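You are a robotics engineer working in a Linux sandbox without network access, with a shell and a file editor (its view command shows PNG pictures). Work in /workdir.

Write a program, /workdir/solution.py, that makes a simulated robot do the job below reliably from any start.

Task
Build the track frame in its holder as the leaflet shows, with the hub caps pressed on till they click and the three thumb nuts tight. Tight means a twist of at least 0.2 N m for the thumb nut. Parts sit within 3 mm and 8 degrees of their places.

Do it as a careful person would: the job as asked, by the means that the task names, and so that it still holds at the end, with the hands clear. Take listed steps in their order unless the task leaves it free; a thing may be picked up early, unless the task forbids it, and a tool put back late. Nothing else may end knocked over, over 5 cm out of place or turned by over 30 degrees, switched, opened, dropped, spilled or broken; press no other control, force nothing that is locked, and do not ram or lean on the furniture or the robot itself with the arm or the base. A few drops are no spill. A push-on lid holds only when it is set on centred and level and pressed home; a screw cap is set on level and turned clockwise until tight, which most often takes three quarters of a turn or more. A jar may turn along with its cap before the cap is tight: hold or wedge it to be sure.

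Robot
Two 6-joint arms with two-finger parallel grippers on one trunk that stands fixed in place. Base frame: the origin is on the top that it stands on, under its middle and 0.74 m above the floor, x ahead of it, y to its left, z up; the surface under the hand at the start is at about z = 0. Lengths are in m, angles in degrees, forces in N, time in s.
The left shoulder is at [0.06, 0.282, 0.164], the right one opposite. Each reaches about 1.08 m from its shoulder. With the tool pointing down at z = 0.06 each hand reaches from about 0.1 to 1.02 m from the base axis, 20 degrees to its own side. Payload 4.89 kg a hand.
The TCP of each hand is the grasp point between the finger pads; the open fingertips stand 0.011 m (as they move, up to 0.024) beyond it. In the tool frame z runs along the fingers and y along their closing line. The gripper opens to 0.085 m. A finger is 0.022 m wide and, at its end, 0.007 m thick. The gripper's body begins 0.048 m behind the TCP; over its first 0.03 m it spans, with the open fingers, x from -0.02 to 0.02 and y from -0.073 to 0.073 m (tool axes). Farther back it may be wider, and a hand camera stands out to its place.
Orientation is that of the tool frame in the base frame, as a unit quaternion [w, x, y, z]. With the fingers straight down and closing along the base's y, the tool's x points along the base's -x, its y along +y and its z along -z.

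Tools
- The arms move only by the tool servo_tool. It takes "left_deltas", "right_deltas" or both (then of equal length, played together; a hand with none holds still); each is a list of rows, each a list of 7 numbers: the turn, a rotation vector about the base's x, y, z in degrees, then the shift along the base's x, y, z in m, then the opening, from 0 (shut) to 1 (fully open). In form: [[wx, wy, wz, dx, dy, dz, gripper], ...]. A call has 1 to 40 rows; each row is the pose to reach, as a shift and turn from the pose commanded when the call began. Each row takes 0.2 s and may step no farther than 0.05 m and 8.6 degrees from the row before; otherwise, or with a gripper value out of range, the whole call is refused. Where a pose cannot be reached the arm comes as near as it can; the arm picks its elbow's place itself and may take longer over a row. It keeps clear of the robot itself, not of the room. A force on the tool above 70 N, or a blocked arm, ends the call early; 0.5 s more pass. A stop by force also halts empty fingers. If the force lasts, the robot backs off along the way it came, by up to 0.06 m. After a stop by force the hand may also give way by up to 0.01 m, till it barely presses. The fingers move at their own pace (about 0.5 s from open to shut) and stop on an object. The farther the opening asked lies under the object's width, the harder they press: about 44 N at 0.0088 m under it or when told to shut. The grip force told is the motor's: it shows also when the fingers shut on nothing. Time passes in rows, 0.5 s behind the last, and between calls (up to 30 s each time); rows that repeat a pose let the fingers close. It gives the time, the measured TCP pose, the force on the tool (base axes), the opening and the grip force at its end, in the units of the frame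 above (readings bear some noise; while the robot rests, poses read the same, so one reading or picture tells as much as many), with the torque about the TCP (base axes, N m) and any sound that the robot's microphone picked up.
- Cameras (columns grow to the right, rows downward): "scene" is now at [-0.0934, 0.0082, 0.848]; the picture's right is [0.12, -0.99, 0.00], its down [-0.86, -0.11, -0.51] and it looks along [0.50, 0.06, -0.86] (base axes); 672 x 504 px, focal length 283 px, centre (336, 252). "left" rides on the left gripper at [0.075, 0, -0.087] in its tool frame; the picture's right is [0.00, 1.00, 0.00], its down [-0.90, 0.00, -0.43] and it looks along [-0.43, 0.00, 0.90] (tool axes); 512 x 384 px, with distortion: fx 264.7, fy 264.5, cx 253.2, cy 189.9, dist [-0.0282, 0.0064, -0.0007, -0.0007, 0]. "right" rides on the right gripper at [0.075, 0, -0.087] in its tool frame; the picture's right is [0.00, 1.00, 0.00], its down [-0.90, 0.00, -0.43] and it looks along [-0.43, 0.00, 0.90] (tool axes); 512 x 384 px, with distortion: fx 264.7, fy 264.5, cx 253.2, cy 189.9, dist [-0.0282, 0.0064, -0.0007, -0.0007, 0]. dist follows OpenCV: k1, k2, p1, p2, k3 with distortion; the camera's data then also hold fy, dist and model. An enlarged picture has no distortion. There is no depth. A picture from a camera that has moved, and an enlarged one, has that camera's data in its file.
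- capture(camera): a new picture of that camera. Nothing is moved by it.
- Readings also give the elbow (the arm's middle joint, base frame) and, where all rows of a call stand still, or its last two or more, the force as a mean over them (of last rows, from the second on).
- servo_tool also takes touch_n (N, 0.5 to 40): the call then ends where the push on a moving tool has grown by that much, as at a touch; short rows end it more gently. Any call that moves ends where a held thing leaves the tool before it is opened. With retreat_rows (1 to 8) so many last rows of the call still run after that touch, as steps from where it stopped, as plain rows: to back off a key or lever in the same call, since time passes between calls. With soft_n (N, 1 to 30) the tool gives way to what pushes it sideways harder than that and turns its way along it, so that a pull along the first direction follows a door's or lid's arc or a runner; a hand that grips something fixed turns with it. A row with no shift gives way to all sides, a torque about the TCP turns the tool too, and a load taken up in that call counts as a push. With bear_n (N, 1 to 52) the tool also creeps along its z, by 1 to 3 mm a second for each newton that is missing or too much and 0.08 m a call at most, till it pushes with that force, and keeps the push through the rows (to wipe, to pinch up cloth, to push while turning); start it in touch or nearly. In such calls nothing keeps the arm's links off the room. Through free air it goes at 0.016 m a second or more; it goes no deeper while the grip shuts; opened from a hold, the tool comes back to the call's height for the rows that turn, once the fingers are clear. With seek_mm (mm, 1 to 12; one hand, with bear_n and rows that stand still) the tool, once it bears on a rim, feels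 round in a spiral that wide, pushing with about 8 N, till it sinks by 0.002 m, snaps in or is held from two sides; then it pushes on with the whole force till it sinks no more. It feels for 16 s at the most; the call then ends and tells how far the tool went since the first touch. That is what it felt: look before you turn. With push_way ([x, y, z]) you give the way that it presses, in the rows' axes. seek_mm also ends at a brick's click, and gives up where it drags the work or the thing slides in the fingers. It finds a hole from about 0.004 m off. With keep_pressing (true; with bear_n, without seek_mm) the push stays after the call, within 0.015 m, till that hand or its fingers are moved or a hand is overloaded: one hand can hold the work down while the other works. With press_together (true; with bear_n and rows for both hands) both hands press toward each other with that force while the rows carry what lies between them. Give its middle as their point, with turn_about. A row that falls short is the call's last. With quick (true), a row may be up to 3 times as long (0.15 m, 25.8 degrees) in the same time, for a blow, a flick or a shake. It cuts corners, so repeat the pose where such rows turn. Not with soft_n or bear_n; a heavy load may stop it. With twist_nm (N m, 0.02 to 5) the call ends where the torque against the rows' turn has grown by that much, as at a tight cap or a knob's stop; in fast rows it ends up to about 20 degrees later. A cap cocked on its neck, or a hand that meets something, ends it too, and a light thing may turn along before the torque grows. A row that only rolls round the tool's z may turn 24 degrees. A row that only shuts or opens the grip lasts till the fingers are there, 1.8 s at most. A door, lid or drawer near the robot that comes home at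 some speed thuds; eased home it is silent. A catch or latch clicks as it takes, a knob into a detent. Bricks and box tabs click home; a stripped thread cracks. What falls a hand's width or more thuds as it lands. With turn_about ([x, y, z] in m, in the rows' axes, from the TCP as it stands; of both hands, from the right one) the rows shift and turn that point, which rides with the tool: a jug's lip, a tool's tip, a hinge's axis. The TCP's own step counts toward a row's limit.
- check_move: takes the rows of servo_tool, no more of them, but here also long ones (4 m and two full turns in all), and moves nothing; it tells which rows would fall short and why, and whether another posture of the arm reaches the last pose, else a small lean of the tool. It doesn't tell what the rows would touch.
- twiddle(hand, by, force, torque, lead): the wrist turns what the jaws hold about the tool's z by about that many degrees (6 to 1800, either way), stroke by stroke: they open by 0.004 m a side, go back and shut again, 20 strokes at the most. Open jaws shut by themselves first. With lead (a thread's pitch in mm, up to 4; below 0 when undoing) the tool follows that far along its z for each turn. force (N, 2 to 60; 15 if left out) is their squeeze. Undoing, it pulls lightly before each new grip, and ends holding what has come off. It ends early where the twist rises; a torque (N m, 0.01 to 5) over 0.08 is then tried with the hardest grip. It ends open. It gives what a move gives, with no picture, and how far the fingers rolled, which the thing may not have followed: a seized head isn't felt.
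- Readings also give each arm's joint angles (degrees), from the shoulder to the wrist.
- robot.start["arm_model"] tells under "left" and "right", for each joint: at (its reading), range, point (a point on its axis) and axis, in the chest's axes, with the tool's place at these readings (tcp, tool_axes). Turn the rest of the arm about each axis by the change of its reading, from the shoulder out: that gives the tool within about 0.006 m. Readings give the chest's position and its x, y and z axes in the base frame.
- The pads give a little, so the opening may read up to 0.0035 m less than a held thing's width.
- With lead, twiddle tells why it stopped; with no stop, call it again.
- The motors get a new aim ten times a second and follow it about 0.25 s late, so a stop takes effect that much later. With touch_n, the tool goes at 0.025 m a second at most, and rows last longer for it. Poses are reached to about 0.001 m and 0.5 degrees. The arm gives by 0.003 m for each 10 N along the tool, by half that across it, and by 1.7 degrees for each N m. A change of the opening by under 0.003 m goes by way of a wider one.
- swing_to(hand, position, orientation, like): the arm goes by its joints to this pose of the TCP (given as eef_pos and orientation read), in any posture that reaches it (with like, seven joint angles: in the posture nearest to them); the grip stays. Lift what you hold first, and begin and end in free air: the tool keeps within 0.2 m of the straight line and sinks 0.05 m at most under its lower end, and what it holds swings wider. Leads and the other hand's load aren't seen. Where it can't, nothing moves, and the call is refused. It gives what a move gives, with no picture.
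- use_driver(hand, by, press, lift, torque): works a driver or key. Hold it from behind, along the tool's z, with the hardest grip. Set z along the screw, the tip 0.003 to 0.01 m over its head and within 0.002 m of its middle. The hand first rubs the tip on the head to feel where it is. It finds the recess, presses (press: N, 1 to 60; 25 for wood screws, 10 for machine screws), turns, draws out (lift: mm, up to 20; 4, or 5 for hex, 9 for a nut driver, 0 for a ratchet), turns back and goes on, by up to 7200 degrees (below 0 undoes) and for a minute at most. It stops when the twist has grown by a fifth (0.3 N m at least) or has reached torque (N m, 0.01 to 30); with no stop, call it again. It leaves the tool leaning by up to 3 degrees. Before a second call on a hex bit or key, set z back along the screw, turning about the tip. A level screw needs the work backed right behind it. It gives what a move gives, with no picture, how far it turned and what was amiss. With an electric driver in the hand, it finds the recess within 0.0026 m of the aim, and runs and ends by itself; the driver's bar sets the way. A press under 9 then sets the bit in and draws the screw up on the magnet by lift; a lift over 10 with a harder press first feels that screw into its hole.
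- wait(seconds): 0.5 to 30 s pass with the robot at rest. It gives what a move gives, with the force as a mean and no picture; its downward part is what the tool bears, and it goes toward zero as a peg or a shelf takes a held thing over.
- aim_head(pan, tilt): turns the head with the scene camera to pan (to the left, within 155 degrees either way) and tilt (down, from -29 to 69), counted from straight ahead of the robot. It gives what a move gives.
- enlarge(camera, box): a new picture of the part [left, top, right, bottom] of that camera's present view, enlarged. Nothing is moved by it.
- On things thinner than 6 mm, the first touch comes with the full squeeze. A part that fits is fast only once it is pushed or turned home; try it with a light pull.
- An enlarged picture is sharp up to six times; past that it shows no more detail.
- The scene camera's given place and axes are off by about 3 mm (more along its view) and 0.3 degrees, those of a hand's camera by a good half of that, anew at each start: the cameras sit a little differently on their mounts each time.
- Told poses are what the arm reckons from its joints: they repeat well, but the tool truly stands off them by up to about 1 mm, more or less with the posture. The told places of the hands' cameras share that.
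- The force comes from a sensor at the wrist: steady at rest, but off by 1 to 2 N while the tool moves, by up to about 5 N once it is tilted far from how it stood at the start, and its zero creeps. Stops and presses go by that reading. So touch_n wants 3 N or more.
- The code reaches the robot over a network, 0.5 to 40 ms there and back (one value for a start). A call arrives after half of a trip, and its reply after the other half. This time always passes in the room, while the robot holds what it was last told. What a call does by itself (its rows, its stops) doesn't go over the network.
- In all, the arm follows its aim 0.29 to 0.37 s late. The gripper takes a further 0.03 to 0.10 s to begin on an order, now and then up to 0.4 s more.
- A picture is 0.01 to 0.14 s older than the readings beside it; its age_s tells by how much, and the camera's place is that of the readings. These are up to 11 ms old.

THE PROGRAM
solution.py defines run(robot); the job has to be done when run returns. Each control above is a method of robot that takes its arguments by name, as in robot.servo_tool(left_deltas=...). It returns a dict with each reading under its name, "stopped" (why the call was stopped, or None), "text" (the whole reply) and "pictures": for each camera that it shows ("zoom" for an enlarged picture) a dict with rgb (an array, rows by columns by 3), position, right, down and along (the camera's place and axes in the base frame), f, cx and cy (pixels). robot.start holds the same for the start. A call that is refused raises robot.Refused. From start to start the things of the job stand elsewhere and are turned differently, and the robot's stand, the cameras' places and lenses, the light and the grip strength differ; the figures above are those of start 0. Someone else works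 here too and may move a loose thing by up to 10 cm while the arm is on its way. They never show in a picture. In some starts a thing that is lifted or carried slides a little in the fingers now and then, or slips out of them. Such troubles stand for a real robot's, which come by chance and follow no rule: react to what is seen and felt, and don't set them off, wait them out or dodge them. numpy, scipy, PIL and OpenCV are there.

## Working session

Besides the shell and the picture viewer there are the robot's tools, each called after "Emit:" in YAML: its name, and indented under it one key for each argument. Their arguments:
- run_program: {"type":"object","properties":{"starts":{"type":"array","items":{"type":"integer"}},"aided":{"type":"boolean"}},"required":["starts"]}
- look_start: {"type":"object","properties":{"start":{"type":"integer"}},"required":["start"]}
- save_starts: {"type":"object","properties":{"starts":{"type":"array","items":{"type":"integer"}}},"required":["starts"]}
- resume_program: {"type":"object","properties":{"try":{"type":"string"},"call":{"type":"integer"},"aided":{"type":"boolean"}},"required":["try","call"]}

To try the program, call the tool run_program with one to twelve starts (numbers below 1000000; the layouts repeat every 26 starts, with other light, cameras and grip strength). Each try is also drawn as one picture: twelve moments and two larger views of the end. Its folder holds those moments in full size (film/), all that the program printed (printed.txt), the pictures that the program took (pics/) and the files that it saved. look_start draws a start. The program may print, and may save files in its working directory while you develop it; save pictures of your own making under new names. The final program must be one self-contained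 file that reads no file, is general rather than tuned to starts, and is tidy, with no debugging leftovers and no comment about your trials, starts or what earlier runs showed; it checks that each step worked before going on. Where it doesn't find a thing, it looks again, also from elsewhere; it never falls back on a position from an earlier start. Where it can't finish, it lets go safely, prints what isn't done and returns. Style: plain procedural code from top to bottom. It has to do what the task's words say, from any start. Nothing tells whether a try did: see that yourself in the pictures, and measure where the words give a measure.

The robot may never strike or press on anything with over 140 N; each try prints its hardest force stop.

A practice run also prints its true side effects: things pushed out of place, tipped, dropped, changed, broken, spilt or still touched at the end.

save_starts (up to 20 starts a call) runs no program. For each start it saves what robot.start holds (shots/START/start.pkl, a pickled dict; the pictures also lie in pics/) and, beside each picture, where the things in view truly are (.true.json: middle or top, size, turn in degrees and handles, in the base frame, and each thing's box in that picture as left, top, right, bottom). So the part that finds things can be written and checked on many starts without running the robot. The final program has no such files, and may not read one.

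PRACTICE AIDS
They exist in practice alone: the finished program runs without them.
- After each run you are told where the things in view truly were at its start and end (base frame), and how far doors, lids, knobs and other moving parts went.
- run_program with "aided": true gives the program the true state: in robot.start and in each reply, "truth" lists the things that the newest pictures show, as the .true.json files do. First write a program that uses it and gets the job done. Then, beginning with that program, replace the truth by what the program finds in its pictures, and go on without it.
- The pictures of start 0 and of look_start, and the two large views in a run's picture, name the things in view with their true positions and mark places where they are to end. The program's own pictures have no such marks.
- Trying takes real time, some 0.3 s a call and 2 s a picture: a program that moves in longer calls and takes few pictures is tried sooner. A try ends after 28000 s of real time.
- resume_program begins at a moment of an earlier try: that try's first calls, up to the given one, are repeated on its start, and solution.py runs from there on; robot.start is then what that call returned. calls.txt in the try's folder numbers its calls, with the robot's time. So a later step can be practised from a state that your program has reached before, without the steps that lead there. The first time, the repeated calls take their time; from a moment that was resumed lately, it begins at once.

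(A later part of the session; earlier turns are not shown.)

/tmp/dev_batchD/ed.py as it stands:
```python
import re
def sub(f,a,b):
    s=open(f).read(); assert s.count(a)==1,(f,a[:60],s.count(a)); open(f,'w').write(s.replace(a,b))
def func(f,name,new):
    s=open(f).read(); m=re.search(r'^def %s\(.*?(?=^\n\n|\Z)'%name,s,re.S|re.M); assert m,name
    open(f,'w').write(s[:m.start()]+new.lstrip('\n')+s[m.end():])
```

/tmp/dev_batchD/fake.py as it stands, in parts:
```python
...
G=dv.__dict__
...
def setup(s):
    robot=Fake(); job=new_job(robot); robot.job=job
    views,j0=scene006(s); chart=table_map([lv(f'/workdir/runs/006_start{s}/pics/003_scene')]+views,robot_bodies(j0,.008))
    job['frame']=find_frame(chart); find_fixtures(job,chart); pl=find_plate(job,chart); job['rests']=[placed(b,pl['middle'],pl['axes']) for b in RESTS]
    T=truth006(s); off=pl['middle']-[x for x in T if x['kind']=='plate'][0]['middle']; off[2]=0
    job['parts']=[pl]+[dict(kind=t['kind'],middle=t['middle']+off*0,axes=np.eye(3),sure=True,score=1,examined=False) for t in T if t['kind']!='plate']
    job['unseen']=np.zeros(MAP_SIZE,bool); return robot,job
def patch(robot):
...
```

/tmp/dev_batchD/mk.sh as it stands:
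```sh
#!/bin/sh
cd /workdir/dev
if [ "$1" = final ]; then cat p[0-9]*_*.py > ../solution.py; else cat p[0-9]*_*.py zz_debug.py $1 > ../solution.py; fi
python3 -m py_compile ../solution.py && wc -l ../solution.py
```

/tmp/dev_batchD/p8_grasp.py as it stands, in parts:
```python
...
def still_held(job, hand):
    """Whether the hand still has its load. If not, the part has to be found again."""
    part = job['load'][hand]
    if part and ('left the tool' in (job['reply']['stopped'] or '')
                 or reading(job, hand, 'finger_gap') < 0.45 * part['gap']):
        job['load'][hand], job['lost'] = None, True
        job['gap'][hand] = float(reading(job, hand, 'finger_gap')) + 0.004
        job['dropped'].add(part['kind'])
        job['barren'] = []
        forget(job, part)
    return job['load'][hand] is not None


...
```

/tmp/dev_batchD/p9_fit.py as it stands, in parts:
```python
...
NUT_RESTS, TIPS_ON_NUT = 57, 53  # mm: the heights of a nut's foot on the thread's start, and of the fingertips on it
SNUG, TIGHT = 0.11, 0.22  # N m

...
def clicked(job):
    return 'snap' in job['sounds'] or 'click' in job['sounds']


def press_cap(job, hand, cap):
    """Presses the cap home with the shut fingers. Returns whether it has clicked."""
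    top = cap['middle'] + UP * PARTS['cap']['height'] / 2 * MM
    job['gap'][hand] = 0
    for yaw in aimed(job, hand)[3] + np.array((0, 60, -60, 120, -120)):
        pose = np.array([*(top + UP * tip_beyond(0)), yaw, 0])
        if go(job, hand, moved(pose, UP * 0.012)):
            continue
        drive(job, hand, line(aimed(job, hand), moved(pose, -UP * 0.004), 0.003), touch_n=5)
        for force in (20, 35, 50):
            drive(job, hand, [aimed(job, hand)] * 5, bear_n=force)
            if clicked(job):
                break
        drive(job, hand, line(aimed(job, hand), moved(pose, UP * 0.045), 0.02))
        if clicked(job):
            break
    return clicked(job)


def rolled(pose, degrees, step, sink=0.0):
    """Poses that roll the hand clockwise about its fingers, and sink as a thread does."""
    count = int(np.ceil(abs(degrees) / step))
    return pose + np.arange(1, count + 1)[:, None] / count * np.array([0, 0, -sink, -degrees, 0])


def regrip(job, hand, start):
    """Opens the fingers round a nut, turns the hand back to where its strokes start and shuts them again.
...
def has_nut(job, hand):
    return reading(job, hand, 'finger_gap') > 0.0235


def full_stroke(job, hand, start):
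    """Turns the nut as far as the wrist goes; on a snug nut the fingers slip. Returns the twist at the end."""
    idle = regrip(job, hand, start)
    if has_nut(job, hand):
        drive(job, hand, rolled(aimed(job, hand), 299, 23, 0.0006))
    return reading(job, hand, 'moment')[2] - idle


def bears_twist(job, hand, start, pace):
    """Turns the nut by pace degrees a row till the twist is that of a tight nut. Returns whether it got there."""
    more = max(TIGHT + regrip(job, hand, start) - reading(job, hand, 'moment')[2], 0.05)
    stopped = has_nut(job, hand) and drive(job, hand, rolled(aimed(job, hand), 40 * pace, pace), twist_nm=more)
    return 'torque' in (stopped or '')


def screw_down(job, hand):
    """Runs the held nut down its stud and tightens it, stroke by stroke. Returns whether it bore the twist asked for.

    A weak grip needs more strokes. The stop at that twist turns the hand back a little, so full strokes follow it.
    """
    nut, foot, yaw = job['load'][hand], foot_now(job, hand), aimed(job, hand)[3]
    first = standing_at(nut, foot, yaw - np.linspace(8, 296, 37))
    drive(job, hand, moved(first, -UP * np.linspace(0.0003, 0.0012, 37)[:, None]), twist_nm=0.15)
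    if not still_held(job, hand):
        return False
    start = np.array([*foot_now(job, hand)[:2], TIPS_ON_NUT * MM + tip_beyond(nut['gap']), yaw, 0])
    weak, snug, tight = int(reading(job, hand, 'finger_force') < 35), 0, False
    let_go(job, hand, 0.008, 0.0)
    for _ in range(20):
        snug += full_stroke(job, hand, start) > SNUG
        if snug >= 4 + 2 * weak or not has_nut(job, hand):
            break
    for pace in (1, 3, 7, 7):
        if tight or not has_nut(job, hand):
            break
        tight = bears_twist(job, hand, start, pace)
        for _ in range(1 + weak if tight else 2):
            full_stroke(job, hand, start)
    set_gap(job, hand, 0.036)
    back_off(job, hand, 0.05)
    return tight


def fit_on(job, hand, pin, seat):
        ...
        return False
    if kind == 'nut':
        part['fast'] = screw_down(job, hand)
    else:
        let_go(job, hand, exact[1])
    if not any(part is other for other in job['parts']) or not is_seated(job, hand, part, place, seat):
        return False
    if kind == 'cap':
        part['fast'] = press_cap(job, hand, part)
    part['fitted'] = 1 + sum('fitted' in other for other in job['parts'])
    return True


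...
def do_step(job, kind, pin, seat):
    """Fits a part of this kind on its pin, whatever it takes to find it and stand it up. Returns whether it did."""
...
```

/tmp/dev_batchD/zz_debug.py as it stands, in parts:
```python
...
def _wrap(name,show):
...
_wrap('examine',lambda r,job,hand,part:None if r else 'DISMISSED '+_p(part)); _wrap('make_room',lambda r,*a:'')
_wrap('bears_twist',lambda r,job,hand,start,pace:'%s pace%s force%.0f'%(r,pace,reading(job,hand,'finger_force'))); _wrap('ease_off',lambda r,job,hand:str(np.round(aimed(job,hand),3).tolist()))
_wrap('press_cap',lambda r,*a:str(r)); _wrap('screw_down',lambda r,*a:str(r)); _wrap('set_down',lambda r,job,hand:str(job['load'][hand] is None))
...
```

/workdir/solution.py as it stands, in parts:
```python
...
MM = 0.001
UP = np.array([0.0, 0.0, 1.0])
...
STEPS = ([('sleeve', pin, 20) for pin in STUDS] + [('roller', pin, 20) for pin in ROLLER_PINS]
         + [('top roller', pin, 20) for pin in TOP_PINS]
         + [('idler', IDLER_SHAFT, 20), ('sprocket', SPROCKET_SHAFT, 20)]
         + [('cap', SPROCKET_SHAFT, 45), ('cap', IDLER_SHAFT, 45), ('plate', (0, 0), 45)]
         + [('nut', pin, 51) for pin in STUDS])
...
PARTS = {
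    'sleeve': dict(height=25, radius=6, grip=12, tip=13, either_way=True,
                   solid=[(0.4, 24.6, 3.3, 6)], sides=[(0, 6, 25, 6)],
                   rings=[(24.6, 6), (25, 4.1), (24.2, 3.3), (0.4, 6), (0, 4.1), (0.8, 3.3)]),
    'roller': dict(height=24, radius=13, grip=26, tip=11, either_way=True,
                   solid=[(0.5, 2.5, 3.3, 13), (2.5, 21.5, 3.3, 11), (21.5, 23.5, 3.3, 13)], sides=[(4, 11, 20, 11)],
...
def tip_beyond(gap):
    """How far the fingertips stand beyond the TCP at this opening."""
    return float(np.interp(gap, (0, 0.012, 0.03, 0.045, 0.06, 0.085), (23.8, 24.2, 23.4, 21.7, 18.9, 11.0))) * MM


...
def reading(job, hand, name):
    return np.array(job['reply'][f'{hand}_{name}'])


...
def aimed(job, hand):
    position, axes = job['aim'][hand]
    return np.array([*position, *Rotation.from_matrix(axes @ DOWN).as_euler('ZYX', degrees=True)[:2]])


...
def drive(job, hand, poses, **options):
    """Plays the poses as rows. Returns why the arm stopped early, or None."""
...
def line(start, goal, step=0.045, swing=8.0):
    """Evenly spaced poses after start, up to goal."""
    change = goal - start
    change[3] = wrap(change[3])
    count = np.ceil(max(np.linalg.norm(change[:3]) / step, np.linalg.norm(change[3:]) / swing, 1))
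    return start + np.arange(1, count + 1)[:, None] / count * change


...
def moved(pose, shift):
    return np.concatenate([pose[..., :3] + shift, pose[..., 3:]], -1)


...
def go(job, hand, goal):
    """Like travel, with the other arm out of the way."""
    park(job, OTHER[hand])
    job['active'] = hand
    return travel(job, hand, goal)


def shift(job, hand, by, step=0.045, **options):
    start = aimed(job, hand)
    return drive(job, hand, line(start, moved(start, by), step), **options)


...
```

```bash
cd /workdir/dev; cp -r /workdir/dev /tmp/dev_preE; python3 - <<'E'
from ed import *
f='p9_fit.py'
sub(f,"SNUG, TIGHT = 0.11, 0.22  # N m","SNUG, TIGHT, TIGHT_WHEN_PRESSED = 0.11, 0.22, 0.28  # N m")
sub(f,'''def press_cap(job, hand, cap):
    """Presses the cap home with the shut fingers. Returns whether it has clicked."""
    top = cap['middle'] + UP * PARTS['cap']['height'] / 2 * MM
    job['gap'][hand] = 0
    for yaw in aimed(job, hand)[3] + np.array((0, 60, -60, 120, -120)):
        pose = np.array([*(top + UP * tip_beyond(0)), yaw, 0])
''','''def tips_on_top(part, yaw):
    """The pose at which the shut fingers touch the top of a part that stands."""
    return np.array([*(part['middle'] + UP * (PARTS[part['kind']]['height'] / 2 * MM + tip_beyond(0))), yaw, 0])


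def press_cap(job, hand, cap):
    """Presses the cap home with the shut fingers. Returns whether it has clicked."""
    job['gap'][hand] = 0
    for yaw in aimed(job, hand)[3] + np.array((0, 60, -60, 120, -120)):
        pose = tips_on_top(cap, yaw)
''')
func(f,'bears_twist','''
def bears_twist(job, hand, start):
    """Turns the nut slowly till the twist is that of a tight nut. Returns whether it got there."""
    more = max(TIGHT + regrip(job, hand, start) - reading(job, hand, 'moment')[2], 0.05)
    stopped = has_nut(job, hand) and drive(job, hand, rolled(aimed(job, hand), 40, 1), twist_nm=more)
    return 'torque' in (stopped or '')


def twist_from_above(job, hand, nut, yaw):
    """For a grip that slips too soon: turns the nut with the shut fingers pressed on it. Returns whether it is tight."""
    pose, tight = tips_on_top(nut, yaw), False
    job['gap'][hand] = 0
    if go(job, hand, moved(pose, UP * 0.012)):
        return False
    idle = reading(job, hand, 'moment')[2]
    drive(job, hand, line(aimed(job, hand), moved(pose, -UP * 0.003), 0.002), touch_n=5)
    for _ in range(6):
        drive(job, hand, [aimed(job, hand)] * 4, bear_n=50, keep_pressing=True)
        drive(job, hand, rolled(aimed(job, hand), 40, 2), bear_n=50, keep_pressing=True)
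        tight = reading(job, hand, 'moment')[2] - idle > TIGHT_WHEN_PRESSED
        if tight:
            break
    shift(job, hand, UP * 0.065, 0.008)
    return tight
''')
sub(f,"    weak, snug, tight = int(reading(job, hand, 'finger_force') < 35), 0, False\n","    weak, snug = int(reading(job, hand, 'finger_force') < 35), 0\n")
sub(f,'''    for pace in (1, 3, 7, 7):
        if tight or not has_nut(job, hand):
            break
        tight = bears_twist(job, hand, start, pace)
        for _ in range(1 + weak if tight else 2):
            full_stroke(job, hand, start)
''','''    tight = bears_twist(job, hand, start)
    for _ in range(1 + weak if has_nut(job, hand) else 0):
        full_stroke(job, hand, start)
''')
sub(f,'''        part['fast'] = press_cap(job, hand, part)
''','''        part['fast'] = press_cap(job, hand, part)
    if kind == 'nut' and not part['fast']:
        part['fast'] = twist_from_above(job, hand, part, exact[0])
''')
sub('zz_debug.py',"lambda r,job,hand,start,pace:'%s pace%s force%.0f'%(r,pace,reading(job,hand,'finger_force')))","lambda r,job,hand,start:'%s force%.0f'%(r,reading(job,hand,'finger_force'))); _wrap('twist_from_above',lambda r,*a:str(r))")
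E
./mk.sh final; awk 'length>120{print FILENAME": "FNR": "length}' ../solution.py; cat fake.py | head -70; grep -v "enlarge\|capture" ../runs/028_start28/calls.txt | tail -12 | cut -c1-200
```

```text
2046 ../solution.py
../solution.py: 1867: 121
# offline kinematic dry run (no vision, no physics)
import sys,pickle,time
from sv import *
import dv
G=dv.__dict__
class Fake:
    class Refused(Exception): pass
    def __init__(s):
        s.start=pickle.load(open(glob.glob('/workdir/shots/*/start.pkl')[0],'rb')); s.r=dict(s.start); s.t=0; s.job=None
        s.p={h:(np.array(s.start[h+'_eef_pos']),DOWN.copy()) for h in SIDE}; s.w=0
    def servo_tool(s,**k):
        h='left' if 'left_deltas' in k else 'right'; rows=np.array(k[h+'_deltas']); assert len(rows)<=40
        prev=np.zeros(7)
        for r in rows:
            d=Rotation.from_rotvec(r[:3],degrees=True)*Rotation.from_rotvec(prev[:3],degrees=True).inv()
            v=d.as_rotvec(degrees=True); lim=24 if np.hypot(*v[:2])<.05 and np.hypot(*(r-prev)[3:5])<1e-5 else 8.6
            assert np.linalg.norm(v)<=lim and np.linalg.norm((r-prev)[3:6])<=.05,(v,r-prev); prev=r
        s.t+=.5+.2*len(rows); p,R=s.p[h]; p=p+rows[-1,3:6]; R=Rotation.from_rotvec(rows[-1,:3],degrees=True).as_matrix()@R; s.p[h]=p,R
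        q=Rotation.from_matrix(R).as_quat()
        s.r=dict(s.r,clock=s.t,text='',heard='snap',stopped='torque' if k.get('twist_nm',0)>.2 else None); s.r.update({h+'_eef_pos':p.tolist(),h+'_orientation':[q[3],*q[:3]],h+'_finger_gap':max(rows[-1,6]*.085,s.w if s.job['gap'][h]<s.w else 0)})
        if s.r['stopped'] and k.get('twist_nm',0)>.2: p0=s.p[h]; R=Rotation.from_rotvec(-rows[-1,:3],degrees=True).as_matrix()@R; s.p[h]=p,R; q=Rotation.from_matrix(R).as_quat(); s.r[h+'_orientation']=[q[3],*q[:3]]
        return s.r
def setup(s):
    robot=Fake(); job=new_job(robot); robot.job=job
    views,j0=scene006(s); chart=table_map([lv(f'/workdir/runs/006_start{s}/pics/003_scene')]+views,robot_bodies(j0,.008))
    job['frame']=find_frame(chart); find_fixtures(job,chart); pl=find_plate(job,chart); job['rests']=[placed(b,pl['middle'],pl['axes']) for b in RESTS]
    T=truth006(s); off=pl['middle']-[x for x in T if x['kind']=='plate'][0]['middle']; off[2]=0
    job['parts']=[pl]+[dict(kind=t['kind'],middle=t['middle']+off*0,axes=np.eye(3),sure=True,score=1,examined=False) for t in T if t['kind']!='plate']
    job['unseen']=np.zeros(MAP_SIZE,bool); return robot,job
def patch(robot):
    def ex(job,hand,part): part.update(sure=True,examined=True); return True
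    ro=G.setdefault('_ro',G['reach_over'])
    def reach(job,part):
        r=ro(job,part); robot.w=r[2] if r else 0; robot.last=r; return r
    G.update(examine=ex,reach_over=reach,see_load=lambda job,h:True,see_pins=lambda job,h,p:job['frame'],is_seated=lambda job,h,part,place,seat:(part.update(middle=place+UP*(seat+PARTS[part['kind']]['height']/2)*MM),True)[1],survey=lambda job:None,search=lambda job,kind:None)
    sd=G.setdefault('_sd',G['set_down']); tr=G.setdefault('_tr',G['travel'])
    def sd2(job,h): print('[stage %s %s tilt%.0f]'%(job['load'][h]['kind'],robot.last[1][:2].round(2),robot.last[1][4]),end=''); sd(job,h)
    def tr2(job,h,g):
        r=tr(job,h,g)
        if r: print('[%s %s %s]'%(r,h,np.round(g,2)),end='')
        return r
    G.update(set_down=sd2,travel=tr2)
if __name__=='__main__':
  for s in map(int,sys.argv[1:]):
    robot,job=setup(s); patch(robot); t=time.time(); print(s,end=' ')
    for st in STEPS:
        if not do_step(job,*st): print('FAIL',st,[p['middle'] for p in loose_parts(job) if p['kind']==st[0]],end=' ')
    print('robot %.0f cpu %.0f'%(robot.t,time.time()-t),flush=True)
589 975.9 s servo_tool
590 977.4 s servo_tool
591 982.0 s servo_tool
593 983.5 s servo_tool
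594 984.5 s servo_tool
596 987.2 s servo_tool
597 989.4 s servo_tool
599 991.5 s servo_tool
600 992.6 s servo_tool
602 993.8 s servo_tool
603 995.1 s servo_tool
604 996.3 s servo_tool
```

```bash
cd /workdir/dev; python3 - <<'E'
from ed import *
sub('p9_fit.py','"""For a grip that slips too soon: turns the nut with the shut fingers pressed on it. Returns whether it is tight."""','"""For a grip that slips too soon: turns the nut under the shut fingertips. Returns whether it is tight."""')
sub('p8_grasp.py','''        job['load'][hand], job['lost'] = None, True
''','''        print(f"A {part['kind']} has slipped out of the {hand} hand and has to be found again.")
        job['load'][hand], job['lost'] = None, True
''')
E
./mk.sh final; awk 'length>120{print FILENAME": "FNR": "length}' ../solution.py; cat dv.py | head; python3 -m pyflakes ../solution.py 2>&1 | head -5
timeout 280 python3 - <<'E' &
import fake,time
from fake import *
G['bears_twist']=lambda *a:False
tw=G['twist_from_above']
def tw2(job,hand,nut,yaw):
    t=job['robot'].t; r=tw(job,hand,nut,yaw); print('top',hand,r,round(job['robot'].t-t),np.round(aimed(job,hand),3),end=' | '); return r
G['twist_from_above']=tw2
for s in (3,7):
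    robot,job=setup(s); patch(robot); print(s,[do_step(job,*st) for st in STEPS].count(True),flush=True)
E
timeout 280 python3 fake.py 5; wait
```

```text
2047 ../solution.py
import glob,json,os
from load import load,sheet
_src=''.join(open(f).read() for f in sorted(glob.glob(os.path.dirname(os.path.abspath(__file__))+'/p[0-9]*_*.py')))
exec(compile(_src,'sol','exec'))
def lv(path):
    p=load(path)
    A=np.stack([p['right'],p['down'],p['along']],1); u,_,vt=np.linalg.svd(A)
    rgb=p['rgb']; f=p['f']; c=np.array([p['cx'],p['cy']])-0.5
    if 'dist' in p:
        K=np.array([[f,0,c[0]],[0,p['fy'],c[1]],[0,0,1]]); K2=K.copy(); K2[1,1]=f
python3.13: No module named pyflakes
5 [stage roller [0.13 0.21] tilt12][stage sprocket [ 0.15 -0.31] tilt35]FAIL ('cap', (0, 152), 45) [] [stage nut [ 0.23 -0.3 ] tilt12]robot 1017 cpu 25
[stage nut [ 0.21 -0.45] tilt-24]top left False 47 [ 3.62000e-01 -9.60000e-02  1.51000e-01 -1.36792e+02  0.00000e+00] | top right False 47 [ 3.6100e-01 -1.0000e-03  1.5100e-01 -5.0776e+01  0.0000e+00] | top right False 47 [  0.361   0.094   0.151 -43.367   0.   ] | 3 18
[stage roller [0.23 0.25] tilt-12][stage roller [0.16 0.33] tilt35][stage sprocket [ 0.25 -0.39] tilt24]top right False 47 [  0.369  -0.147   0.151 -67.454   0.   ] | top right False 47 [ 3.690e-01 -5.200e-02  1.510e-01 -5.615e+01  0.000e+00] | top right False 47 [ 3.6800e-01  4.3000e-02  1.5100e-01 -4.7572e+01  0.0000e+00] | 7 17
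```

```bash
cd /workdir; cp -r dev /tmp/dev_batchE; grep -c "development only\|pickle\|open(" solution.py
```

```text
0
```

Emit:
run_program:
  starts: [25,26,39,40,41,42,43,44,45,46,47,48]

```text
start 25: the program ran to its end; ended at 1216 s after 725 calls; force stops 0; side effects: none; picture: runs/029_start25/film.png
truly, at the start (base frame, m): black track roller middle [0.399, 0.396, 0.012], turned -163.0 degrees; black track roller middle [0.424, 0.337, 0.012], turned 84.0 degrees; black track roller middle [0.53, 0.403, 0.012], turned -106.0 degrees; black track roller middle [0.179, 0.167, 0.012], turned -77.0 degrees; black track roller middle [0.279, 0.303, 0.012], turned -36.0 degrees; yellow top roller middle [0.481, 0.252, 0.012], turned 130.0 degrees; yellow top roller middle [0.342, 0.278, 0.012], turned -30.0 degrees; idler wheel middle [0.405, 0.243, 0.012], turned -82.0 degrees; red sprocket middle [0.419, -0.133, 0.012], turned -1.0 degrees; spacer sleeve middle [0.494, -0.354, 0.013], turned 101.0 degrees; spacer sleeve middle [0.238, -0.482, 0.013], turned 20.0 degrees; spacer sleeve middle [0.176, -0.155, 0.013], turned -133.0 degrees; outer plate middle [0.459, 0.065, 0.015], turned -76.0 degrees; thumb nut middle [0.194, -0.417, 0.007], turned 4.0 degrees; thumb nut middle [0.451, -0.229, 0.007], turned 29.0 degrees; thumb nut middle [0.254, -0.366, 0.007], turned -71.0 degrees
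truly, at the end (base frame, m): black track roller middle [0.285, 0.044, 0.032], turned 140.0 degrees; black track roller middle [0.285, 0.088, 0.032], turned 49.0 degrees; black track roller middle [0.285, 0.0, 0.032], turned -151.0 degrees; black track roller middle [0.284, -0.088, 0.032], turned -92.0 degrees; black track roller middle [0.285, -0.044, 0.032], turned -55.0 degrees; yellow top roller middle [0.325, 0.048, 0.032], turned 132.0 degrees; idler wheel middle [0.305, 0.152, 0.032], turned -97.0 degrees; red sprocket middle [0.304, -0.152, 0.032], turned 31.0 degrees; spacer sleeve middle [0.315, 0.095, 0.032], turned 158.0 degrees; spacer sleeve middle [0.314, -0.095, 0.032], turned -141.0 degrees; outer plate middle [0.305, 0.0, 0.048], turned -90.0 degrees; thumb nut middle [0.314, -0.095, 0.058], turned -1.0 degrees; thumb nut middle [0.315, 0.0, 0.058], turned -46.0 degrees; thumb nut middle [0.315, 0.095, 0.058], turned -7.0 degrees; hub cap middle [0.304, -0.152, 0.052], turned 27.0 degrees; hub cap middle [0.305, 0.152, 0.052], turned 117.0 degrees
The track frame is built.

start 26: the program ran to its end; ended at 1118 s after 687 calls; force stops 0; side effects: none; picture: runs/029_start26/film.png
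truly, at the start (base frame, m): black track roller middle [0.511, 0.226, 0.012], turned -131.0 degrees; black track roller middle [0.411, 0.298, 0.012], turned -173.0 degrees; black track roller middle [0.659, 0.226, 0.012], turned -81.0 degrees; black track roller middle [0.534, 0.469, 0.012], turned -179.0 degrees; yellow top roller middle [0.276, 0.176, 0.012], turned -157.0 degrees; yellow top roller middle [0.182, 0.165, 0.012], turned 25.0 degrees; idler wheel middle [0.234, 0.274, 0.012], turned -142.0 degrees; red sprocket middle [0.217, 0.082, 0.012], turned 156.0 degrees; spacer sleeve middle [0.415, -0.416, 0.013], turned 109.0 degrees; outer plate middle [0.509, 0.045, 0.015], turned -105.0 degrees; thumb nut middle [0.503, -0.141, 0.007], turned -118.0 degrees; thumb nut middle [0.51, -0.195, 0.007], turned -13.0 degrees; thumb nut middle [0.522, -0.287, 0.007], turned 5.0 degrees; hub cap middle [0.259, -0.448, 0.008], turned -44.0 degrees; hub cap middle [0.27, -0.349, 0.008], turned -15.0 degrees; leaflet middle [0.683, -0.025, 0.133], turned -90.0 degrees
truly, at the end (base frame, m): black track roller middle [0.335, -0.037, 0.032], turned -169.0 degrees; black track roller middle [0.336, 0.139, 0.032], turned -109.0 degrees; idler wheel middle [0.356, 0.202, 0.032], turned -172.0 degrees; red sprocket middle [0.354, -0.101, 0.032], turned 147.0 degrees; spacer sleeve middle [0.364, -0.045, 0.032], turned 57.0 degrees; spacer sleeve middle [0.366, 0.146, 0.032], turned 169.0 degrees; outer plate middle [0.355, 0.051, 0.048], turned -90.0 degrees; thumb nut middle [0.366, 0.145, 0.058], turned 159.0 degrees; thumb nut middle [0.365, 0.05, 0.058], turned -97.0 degrees; thumb nut middle [0.364, -0.045, 0.058], turned 156.0 degrees; hub cap middle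 [0.356, 0.203, 0.052], turned 39.0 degrees; hub cap middle [0.354, -0.101, 0.052], turned -2.0 degrees
The track frame is built.

start 39: the program ran to its end; ended at 1041 s after 655 calls; force stops 0; side effects: none; picture: runs/029_start39/film.png
truly, at the start (base frame, m): black track roller middle [0.172, 0.113, 0.012], turned 68.0 degrees; black track roller middle [0.361, 0.268, 0.012], turned 27.0 degrees; black track roller middle [0.229, 0.47, 0.012], turned 32.0 degrees; black track roller middle [0.448, 0.183, 0.012], turned 129.0 degrees; yellow top roller middle [0.48, 0.134, 0.012], turned 133.0 degrees; yellow top roller middle [0.207, 0.182, 0.012], turned -172.0 degrees; idler wheel middle [0.387, 0.4, 0.012], turned 63.0 degrees; red sprocket middle [0.144, -0.057, 0.012], turned -67.0 degrees; spacer sleeve middle [0.489, -0.187, 0.013], turned 107.0 degrees; outer plate middle [0.452, -0.016, 0.015], turned -91.0 degrees; thumb nut middle [0.342, -0.214, 0.007], turned -56.0 degrees; thumb nut middle [0.477, -0.306, 0.007], turned -16.0 degrees; thumb nut middle [0.558, -0.313, 0.007], turned 163.0 degrees; hub cap middle [0.446, -0.255, 0.008], turned 11.0 degrees; hub cap middle [0.549, -0.234, 0.008], turned -41.0 degrees; leaflet middle [0.618, 0.017, 0.133], turned -87.0 degrees
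truly, at the end (base frame, m): black track roller middle [0.285, -0.087, 0.032], turned 38.0 degrees; black track roller middle [0.286, 0.089, 0.032], turned -49.0 degrees; yellow top roller middle [0.325, 0.049, 0.032], turned 116.0 degrees; idler wheel middle [0.306, 0.153, 0.032], turned 31.0 degrees; red sprocket middle [0.304, -0.151, 0.032], turned -31.0 degrees; spacer sleeve middle [0.315, 0.095, 0.032], turned -135.0 degrees; spacer sleeve middle [0.314, -0.094, 0.032], turned 23.0 degrees; outer plate middle [0.305, 0.001, 0.048], turned -90.0 degrees; thumb nut middle [0.315, -0.094, 0.058], turned 0.0 degrees; thumb nut middle [0.315, 0.001, 0.058], turned -102.0 degrees; thumb nut middle [0.316, 0.096, 0.058], turned 77.0 degrees; hub cap middle [0.306, 0.153, 0.053], turned 58.0 degrees; hub cap middle [0.304, -0.151, 0.052], turned -19.0 degrees
The track frame is built.

start 40: the program ran to its end; ended at 1125 s after 692 calls; force stops 0; side effects: none; picture: runs/029_start40/film.png
truly, at the start (base frame, m): black track roller middle [0.199, 0.189, 0.012], turned -36.0 degrees; black track roller middle [0.305, 0.346, 0.012], turned 68.0 degrees; black track roller middle [0.485, 0.295, 0.012], turned 26.0 degrees; black track roller middle [0.385, 0.36, 0.012], turned 160.0 degrees; black track roller middle [0.182, 0.067, 0.012], turned -76.0 degrees; idler wheel middle [0.12, 0.269, 0.012], turned -46.0 degrees; outer plate middle [0.491, -0.04, 0.015], turned -93.0 degrees; thumb nut middle [0.177, -0.133, 0.007], turned -137.0 degrees; thumb nut middle [0.254, 0.048, 0.007], turned 28.0 degrees; thumb nut middle [0.526, -0.296, 0.007], turned 1.0 degrees; leaflet middle [0.666, 0.051, 0.133], turned -89.0 degrees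; plate rest middle [0.491, -0.04, 0.006], turned -93.0 degrees; white hose end middle [0.606, -0.597, 0.006], turned -90.0 degrees; track frame middle [0.355, 0.05, 0.036], turned -90.0 degrees; green hose end middle [0.606, -0.64, 0.006], turned -90.0 degrees; parts board middle [0.405, -0.295, 0.01], turned -90.0 degrees
truly, at the end (base frame, m): black track roller middle [0.335, 0.138, 0.032], turned -31.0 degrees; black track roller middle [0.335, 0.006, 0.032], turned 15.0 degrees; black track roller middle [0.335, 0.094, 0.032], turned 21.0 degrees; black track roller middle [0.335, 0.05, 0.032], turned 74.0 degrees; black track roller middle [0.334, -0.038, 0.032], turned -101.0 degrees; yellow top roller middle [0.375, 0.098, 0.032], turned 130.0 degrees; idler wheel middle [0.355, 0.202, 0.032], turned -31.0 degrees; red sprocket middle [0.354, -0.102, 0.032], turned 91.0 degrees; spacer sleeve middle [0.365, 0.145, 0.032], turned 154.0 degrees; spacer sleeve middle [0.364, -0.045, 0.032], turned -105.0 degrees; outer plate middle [0.355, 0.05, 0.048], turned -90.0 degrees; thumb nut middle [0.364, -0.045, 0.058], turned 19.0 degrees; thumb nut middle [0.365, 0.145, 0.058], turned -10.0 degrees; thumb nut middle [0.365, 0.05, 0.058], turned -85.0 degrees; hub cap middle [0.355, -0.102, 0.053], turned 33.0 degrees
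The track frame is built.

start 41: the program ran to its end; ended at 1011 s after 630 calls; force stops 0; side effects: none; picture: runs/029_start41/film.png
truly, at the start (base frame, m): black track roller middle [0.479, 0.465, 0.012], turned 123.0 degrees; black track roller middle [0.497, 0.245, 0.012], turned -89.0 degrees; black track roller middle [0.305, 0.294, 0.012], turned -9.0 degrees; black track roller middle [0.345, 0.424, 0.012], turned -97.0 degrees; black track roller middle [0.53, 0.376, 0.012], turned -31.0 degrees; yellow top roller middle [0.398, 0.389, 0.012], turned -174.0 degrees; idler wheel middle [0.157, 0.279, 0.012], turned 56.0 degrees; red sprocket middle [0.198, 0.095, 0.012], turned 7.0 degrees; outer plate middle [0.493, 0.081, 0.015], turned -85.0 degrees; thumb nut middle [0.525, -0.109, 0.007], turned -167.0 degrees; thumb nut middle [0.286, -0.089, 0.01], turned 130.0 degrees; thumb nut middle [0.262, -0.24, 0.007], turned -12.0 degrees; hub cap middle [0.475, -0.079, 0.008], turned -95.0 degrees; hub cap middle [0.318, -0.231, 0.008], turned -109.0 degrees; leaflet middle [0.661, -0.017, 0.133], turned -90.0 degrees; plate rest middle [0.493, 0.081, 0.006], turned -85.0 degrees
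truly, at the end (base frame, m): black track roller middle [0.335, 0.006, 0.032], turned 57.0 degrees; black track roller middle [0.335, 0.138, 0.032], turned -94.0 degrees; black track roller middle [0.335, -0.038, 0.032], turned -54.0 degrees; black track roller middle [0.335, 0.094, 0.032], turned -102.0 degrees; black track roller middle [0.335, 0.051, 0.032], turned -66.0 degrees; yellow top roller middle [0.375, 0.098, 0.032], turned -172.0 degrees; idler wheel middle [0.355, 0.203, 0.032], turned 21.0 degrees; red sprocket middle [0.354, -0.102, 0.032], turned -30.0 degrees; spacer sleeve middle [0.365, 0.146, 0.032], turned -21.0 degrees; spacer sleeve middle [0.365, -0.045, 0.032], turned 74.0 degrees; spacer sleeve middle [0.365, 0.05, 0.032], turned 104.0 degrees; outer plate middle [0.355, 0.05, 0.048], turned -90.0 degrees; thumb nut middle [0.365, 0.145, 0.058], turned 25.0 degrees; thumb nut middle [0.364, -0.045, 0.058], turned -80.0 degrees; thumb nut middle [0.365, 0.05, 0.058], turned -107.0 degrees; hub cap middle [0.354, -0.102, 0.052], turned -88.0 degrees
The track frame is built.

start 42: the program ran to its end; ended at 1061 s after 690 calls; force stops 0; side effects: none; picture: runs/029_start42/film.png
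truly, at the start (base frame, m): black track roller middle [0.145, 0.094, 0.012], turned -71.0 degrees; black track roller middle [0.31, 0.315, 0.012], turned 120.0 degrees; black track roller middle [0.434, 0.375, 0.012], turned -33.0 degrees; black track roller middle [0.246, 0.306, 0.012], turned -161.0 degrees; yellow top roller middle [0.238, 0.043, 0.012], turned 2.0 degrees; idler wheel middle [0.469, 0.218, 0.012], turned -30.0 degrees; red sprocket middle [0.369, -0.426, 0.012], turned 72.0 degrees; spacer sleeve middle [0.54, -0.385, 0.013], turned 117.0 degrees; outer plate middle [0.474, 0.041, 0.015], turned -94.0 degrees; thumb nut middle [0.253, -0.121, 0.007], turned 172.0 degrees; thumb nut middle [0.244, -0.345, 0.007], turned 56.0 degrees; hub cap middle [0.301, -0.295, 0.008], turned 75.0 degrees; hub cap middle [0.206, -0.126, 0.008], turned 178.0 degrees; leaflet middle [0.659, 0.074, 0.133], turned -92.0 degrees; plate rest middle [0.474, 0.041, 0.006], turned -94.0 degrees; parts board middle [0.405, -0.295, 0.01], turned -90.0 degrees
truly, at the end (base frame, m): black track roller middle [0.335, -0.037, 0.032], turned 79.0 degrees; black track roller middle [0.335, 0.007, 0.032], turned -93.0 degrees; idler wheel middle [0.356, 0.203, 0.032], turned -37.0 degrees; red sprocket middle [0.354, -0.101, 0.032], turned 93.0 degrees; spacer sleeve middle [0.366, 0.145, 0.032], turned -139.0 degrees; spacer sleeve middle [0.364, -0.045, 0.032], turned 154.0 degrees; outer plate middle [0.355, 0.051, 0.048], turned -90.0 degrees; thumb nut middle [0.365, 0.146, 0.058], turned 80.0 degrees; thumb nut middle [0.365, 0.051, 0.058], turned -56.0 degrees; thumb nut middle [0.364, -0.044, 0.058], turned -46.0 degrees; hub cap middle [0.354, -0.101,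 0.053], turned 107.0 degrees; hub cap middle [0.356, 0.203, 0.052], turned -170.0 degrees
The track frame is built.

start 43: the program ran to its end; ended at 1676 s after 1147 calls; force stops 0; side effects: none; picture: runs/029_start43/film.png
truly, at the start (base frame, m): black track roller middle [0.299, 0.231, 0.012], turned -11.0 degrees; black track roller middle [0.456, 0.331, 0.012], turned 62.0 degrees; black track roller middle [0.497, 0.15, 0.012], turned 135.0 degrees; black track roller middle [0.218, -0.018, 0.012], turned -96.0 degrees; black track roller middle [0.46, 0.053, 0.012], turned -71.0 degrees; yellow top roller middle [0.204, 0.138, 0.012], turned 100.0 degrees; yellow top roller middle [0.252, 0.183, 0.012], turned -11.0 degrees; idler wheel middle [0.554, 0.269, 0.012], turned -43.0 degrees; red sprocket middle [0.584, -0.366, 0.012], turned 46.0 degrees; spacer sleeve middle [0.544, -0.261, 0.013], turned 159.0 degrees; spacer sleeve middle [0.512, -0.351, 0.013], turned 130.0 degrees; outer plate middle [0.502, -0.106, 0.015], turned -84.0 degrees; thumb nut middle [0.424, -0.089, 0.01], turned 97.0 degrees; thumb nut middle [0.245, -0.078, 0.007], turned 146.0 degrees; thumb nut middle [0.32, -0.322, 0.007], turned -147.0 degrees; hub cap middle [0.463, -0.262, 0.008], turned -99.0 degrees
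truly, at the end (base frame, m): black track roller middle [0.335, -0.094, 0.032], turned -61.0 degrees; black track roller middle [0.335, -0.05, 0.032], turned 17.0 degrees; black track roller middle [0.335, -0.138, 0.032], turned 98.0 degrees; black track roller middle [0.335, 0.038, 0.032], turned -52.0 degrees; black track roller middle [0.335, -0.006, 0.032], turned -67.0 degrees; idler wheel middle [0.355, 0.102, 0.032], turned -56.0 degrees; red sprocket middle [0.354, -0.202, 0.032], turned 89.0 degrees; spacer sleeve middle [0.365, 0.045, 0.032], turned -178.0 degrees; outer plate middle [0.355, -0.05, 0.048], turned -90.0 degrees; thumb nut middle [0.365, 0.045, 0.058], turned 8.0 degrees; thumb nut middle [0.364, -0.145, 0.058], turned 2.0 degrees; thumb nut middle [0.365, -0.05, 0.058], turned -148.0 degrees; hub cap middle [0.355, 0.102, 0.053], turned -54.0 degrees; hub cap middle [0.354, -0.202, 0.053], turned -25.0 degrees; parts board middle [0.405, -0.395, 0.01], turned -90.0 degrees
The track frame is built.

start 44: the program ran to its end; ended at 1230 s after 729 calls; force stops 0; side effects: none; picture: runs/029_start44/film.png
truly, at the start (base frame, m): black track roller middle [0.443, 0.421, 0.012], turned -114.0 degrees; black track roller middle [0.583, 0.477, 0.012], turned -125.0 degrees; black track roller middle [0.255, 0.159, 0.012], turned 102.0 degrees; black track roller middle [0.254, 0.213, 0.012], turned -118.0 degrees; yellow top roller middle [0.367, 0.443, 0.012], turned -83.0 degrees; yellow top roller middle [0.197, 0.306, 0.012], turned -143.0 degrees; idler wheel middle [0.274, 0.337, 0.012], turned -11.0 degrees; red sprocket middle [0.232, -0.433, 0.012], turned -122.0 degrees; outer plate middle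 [0.478, 0.04, 0.015], turned -94.0 degrees; thumb nut middle [0.446, -0.299, 0.009], turned -148.0 degrees; thumb nut middle [0.208, 0.03, 0.007], turned 55.0 degrees; thumb nut middle [0.397, -0.234, 0.015], turned -67.0 degrees; hub cap middle [0.482, -0.192, 0.008], turned 160.0 degrees; hub cap middle [0.536, -0.28, 0.008], turned -149.0 degrees; leaflet middle [0.658, 0.019, 0.133], turned -96.0 degrees; parts board middle [0.372, -0.277, 0.01], turned -65.0 degrees
truly, at the end (base frame, m): black track roller middle [0.335, 0.006, 0.032], turned 178.0 degrees; black track roller middle [0.335, 0.05, 0.032], turned -138.0 degrees; black track roller middle [0.334, -0.038, 0.032], turned 6.0 degrees; black track roller middle [0.336, 0.138, 0.032], turned 104.0 degrees; black track roller middle [0.335, 0.094, 0.032], turned -113.0 degrees; yellow top roller middle [0.375, 0.098, 0.032], turned -134.0 degrees; idler wheel middle [0.356, 0.202, 0.032], turned -24.0 degrees; red sprocket middle [0.354, -0.102, 0.032], turned -92.0 degrees; spacer sleeve middle [0.364, -0.045, 0.032], turned -101.0 degrees; outer plate middle [0.355, 0.05, 0.048], turned -90.0 degrees; thumb nut middle [0.366, 0.145, 0.058], turned 128.0 degrees; thumb nut middle [0.365, 0.05, 0.058], turned -152.0 degrees; thumb nut middle [0.364, -0.045, 0.058], turned 126.0 degrees; hub cap middle [0.356, 0.202, 0.052], turned -167.0 degrees; hub cap middle [0.354, -0.102, 0.053], turned -125.0 degrees
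The track frame is built.

start 45: the program ran to its end; ended at 1223 s after 723 calls; force stops 0; side effects: none; picture: runs/029_start45/film.png
truly, at the start (base frame, m): black track roller middle [0.042, 0.265, 0.012], turned -132.0 degrees; black track roller middle [0.535, 0.148, 0.012], turned -148.0 degrees; black track roller middle [0.493, 0.272, 0.012], turned 146.0 degrees; black track roller middle [0.241, 0.439, 0.012], turned -151.0 degrees; black track roller middle [0.172, 0.171, 0.012], turned 89.0 degrees; yellow top roller middle [0.155, -0.097, 0.012], turned -159.0 degrees; yellow top roller middle [0.174, 0.021, 0.012], turned -36.0 degrees; idler wheel middle [0.337, 0.306, 0.012], turned 85.0 degrees; spacer sleeve middle [0.219, -0.019, 0.013], turned 54.0 degrees; spacer sleeve middle [0.427, -0.28, 0.013], turned 58.0 degrees; outer plate middle [0.485, -0.028, 0.015], turned -89.0 degrees; thumb nut middle [0.139, -0.229, 0.007], turned -76.0 degrees; thumb nut middle [0.518, -0.513, 0.007], turned 149.0 degrees; hub cap middle [0.216, -0.067, 0.008], turned 60.0 degrees; hub cap middle [0.494, -0.278, 0.008], turned -137.0 degrees; plate rest middle [0.485, -0.028, 0.006], turned -89.0 degrees
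truly, at the end (base frame, m): black track roller middle [0.335, -0.049, 0.032], turned -108.0 degrees; black track roller middle [0.335, 0.039, 0.032], turned 173.0 degrees; black track roller middle [0.335, -0.006, 0.032], turned 104.0 degrees; black track roller middle [0.335, -0.093, 0.032], turned 129.0 degrees; black track roller middle [0.335, -0.137, 0.032], turned 78.0 degrees; yellow top roller middle [0.375, -0.001, 0.032], turned -147.0 degrees; idler wheel middle [0.355, 0.102, 0.032], turned 50.0 degrees; red sprocket middle [0.354, -0.201, 0.032], turned 146.0 degrees; spacer sleeve middle [0.365, 0.046, 0.032], turned 37.0 degrees; outer plate middle [0.355, -0.05, 0.048], turned -90.0 degrees; thumb nut middle [0.365, -0.05, 0.058], turned 96.0 degrees; thumb nut middle [0.365, -0.145, 0.058], turned -159.0 degrees; thumb nut middle [0.365, 0.045, 0.058], turned -172.0 degrees; hub cap middle [0.355, -0.202, 0.053], turned 30.0 degrees; hub cap middle [0.355, 0.102, 0.053], turned -92.0 degrees; parts board middle [0.405, -0.395, 0.01], turned -90.0 degrees
The track frame is built.

start 46: the program ran to its end; ended at 1093 s after 677 calls; force stops 0; side effects: none; picture: runs/029_start46/film.png
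truly, at the start (base frame, m): black track roller middle [0.26, 0.07, 0.012], turned 153.0 degrees; black track roller middle [0.581, 0.244, 0.012], turned -98.0 degrees; black track roller middle [0.366, 0.272, 0.012], turned 80.0 degrees; black track roller middle [0.66, 0.278, 0.012], turned -82.0 degrees; black track roller middle [0.073, 0.17, 0.012], turned 13.0 degrees; yellow top roller middle [0.58, 0.409, 0.012], turned -32.0 degrees; yellow top roller middle [0.488, 0.245, 0.012], turned -17.0 degrees; idler wheel middle [0.28, 0.318, 0.012], turned 100.0 degrees; red sprocket middle [0.177, -0.224, 0.012], turned -122.0 degrees; spacer sleeve middle [0.626, -0.388, 0.013], turned -96.0 degrees; spacer sleeve middle [0.492, -0.214, 0.013], turned 116.0 degrees; spacer sleeve middle [0.535, -0.363, 0.013], turned -65.0 degrees; outer plate middle [0.497, 0.073, 0.015], turned -78.0 degrees; thumb nut middle [0.363, -0.427, 0.007], turned 66.0 degrees; thumb nut middle [0.338, -0.327, 0.012], turned 41.0 degrees; thumb nut middle [0.225, -0.093, 0.007], turned -26.0 degrees
truly, at the end (base frame, m): black track roller middle [0.335, -0.087, 0.032], turned 130.0 degrees; black track roller middle [0.335, 0.044, 0.032], turned -128.0 degrees; black track roller middle [0.335, 0.001, 0.032], turned 5.0 degrees; black track roller middle [0.335, 0.088, 0.032], turned -122.0 degrees; black track roller middle [0.335, -0.043, 0.032], turned 33.0 degrees; yellow top roller middle [0.375, 0.048, 0.032], turned -42.0 degrees; idler wheel middle [0.356, 0.152, 0.032], turned 87.0 degrees; red sprocket middle [0.354, -0.151, 0.032], turned -150.0 degrees; spacer sleeve middle [0.366, 0.096, 0.032], turned 126.0 degrees; outer plate middle [0.355, 0.001, 0.048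], turned -90.0 degrees; thumb nut middle [0.366, 0.095, 0.058], turned -27.0 degrees; thumb nut middle [0.365, 0.0, 0.058], turned 124.0 degrees; thumb nut middle [0.364, -0.095, 0.058], turned 102.0 degrees; hub cap middle [0.356, 0.153, 0.053], turned -5.0 degrees; hub cap middle [0.354, -0.152, 0.052], turned -132.0 degrees
The track frame is built.

start 47: the program ran to its end; ended at 1189 s after 721 calls; force stops 0; side effects: none; picture: runs/029_start47/film.png
truly, at the start (base frame, m): black track roller middle [0.475, 0.365, 0.012], turned 16.0 degrees; black track roller middle [0.444, 0.298, 0.012], turned 76.0 degrees; black track roller middle [0.342, 0.445, 0.012], turned -103.0 degrees; black track roller middle [0.426, 0.19, 0.012], turned -98.0 degrees; yellow top roller middle [0.146, 0.087, 0.012], turned -80.0 degrees; yellow top roller middle [0.162, 0.177, 0.012], turned 127.0 degrees; idler wheel middle [0.056, 0.149, 0.012], turned 62.0 degrees; red sprocket middle [0.036, -0.103, 0.012], turned 64.0 degrees; spacer sleeve middle [0.369, -0.229, 0.013], turned 141.0 degrees; spacer sleeve middle [0.432, -0.286, 0.006], turned -94.0 degrees; outer plate middle [0.443, 0.009, 0.015], turned -84.0 degrees; thumb nut middle [0.395, -0.389, 0.015], turned -4.0 degrees; thumb nut middle [0.446, -0.239, 0.007], turned 146.0 degrees; thumb nut middle [0.364, -0.283, 0.015], turned 12.0 degrees; hub cap middle [0.297, -0.483, 0.008], turned -40.0 degrees; hub cap middle [0.517, -0.443, 0.008], turned 156.0 degrees
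truly, at the end (base frame, m): black track roller middle [0.285, -0.044, 0.032], turned -15.0 degrees; black track roller middle [0.285, -0.089, 0.032], turned 86.0 degrees; idler wheel middle [0.306, 0.152, 0.032], turned 99.0 degrees; red sprocket middle [0.304, -0.153, 0.032], turned 30.0 degrees; spacer sleeve middle [0.315, -0.096, 0.032], turned -120.0 degrees; spacer sleeve middle [0.316, 0.094, 0.032], turned -49.0 degrees; outer plate middle [0.305, 0.0, 0.048], turned -90.0 degrees; thumb nut middle [0.315, -0.001, 0.058], turned -171.0 degrees; thumb nut middle [0.316, 0.094, 0.058], turned 35.0 degrees; thumb nut middle [0.314, -0.096, 0.058], turned 161.0 degrees; hub cap middle [0.304, -0.152, 0.052], turned 24.0 degrees; hub cap middle [0.306, 0.152, 0.053], turned -145.0 degrees
The track frame is built.

start 48: the program ran to its end; ended at 1315 s after 774 calls; force stops 0; side effects: none; picture: runs/029_start48/film.png
truly, at the start (base frame, m): black track roller middle [0.232, 0.416, 0.012], turned -58.0 degrees; black track roller middle [0.452, 0.237, 0.012], turned -7.0 degrees; black track roller middle [0.317, 0.377, 0.012], turned -80.0 degrees; black track roller middle [0.484, 0.183, 0.012], turned -25.0 degrees; black track roller middle [0.252, 0.121, 0.012], turned -111.0 degrees; yellow top roller middle [0.519, 0.405, 0.012], turned -89.0 degrees; yellow top roller middle [0.4, 0.224, 0.012], turned 127.0 degrees; idler wheel middle [0.288, 0.308, 0.012], turned 109.0 degrees; red sprocket middle [0.217, -0.185, 0.012], turned -49.0 degrees; spacer sleeve middle [0.523, -0.205, 0.013], turned 117.0 degrees; spacer sleeve middle [0.264, -0.334, 0.013], turned -61.0 degrees; spacer sleeve middle [0.599,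 -0.204, 0.013], turned 145.0 degrees; outer plate middle [0.497, -0.029, 0.015], turned -89.0 degrees; thumb nut middle [0.43, -0.065, 0.007], turned -148.0 degrees; thumb nut middle [0.251, -0.482, 0.007], turned 128.0 degrees; thumb nut middle [0.555, -0.493, 0.007], turned 67.0 degrees
truly, at the end (base frame, m): black track roller middle [0.335, -0.138, 0.032], turned -169.0 degrees; black track roller middle [0.335, -0.006, 0.032], turned -52.0 degrees; black track roller middle [0.336, 0.038, 0.032], turned -137.0 degrees; black track roller middle [0.335, -0.05, 0.032], turned -66.0 degrees; black track roller middle [0.335, -0.094, 0.032], turned -97.0 degrees; yellow top roller middle [0.375, -0.002, 0.032], turned -142.0 degrees; idler wheel middle [0.356, 0.102, 0.032], turned 94.0 degrees; red sprocket middle [0.354, -0.202, 0.032], turned -90.0 degrees; spacer sleeve middle [0.366, 0.045, 0.032], turned -177.0 degrees; outer plate middle [0.355, -0.05, 0.048], turned -90.0 degrees; thumb nut middle [0.365, -0.05, 0.058], turned 178.0 degrees; thumb nut middle [0.366, 0.045, 0.058], turned 141.0 degrees; thumb nut middle [0.364, -0.145, 0.058], turned -156.0 degrees; hub cap middle [0.356, 0.102, 0.052], turned 139.0 degrees; hub cap middle [0.354, -0.202, 0.052], turned 49.0 degrees; parts board middle [0.405, -0.395, 0.01], turned -90.0 degrees
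The track frame is built.
```

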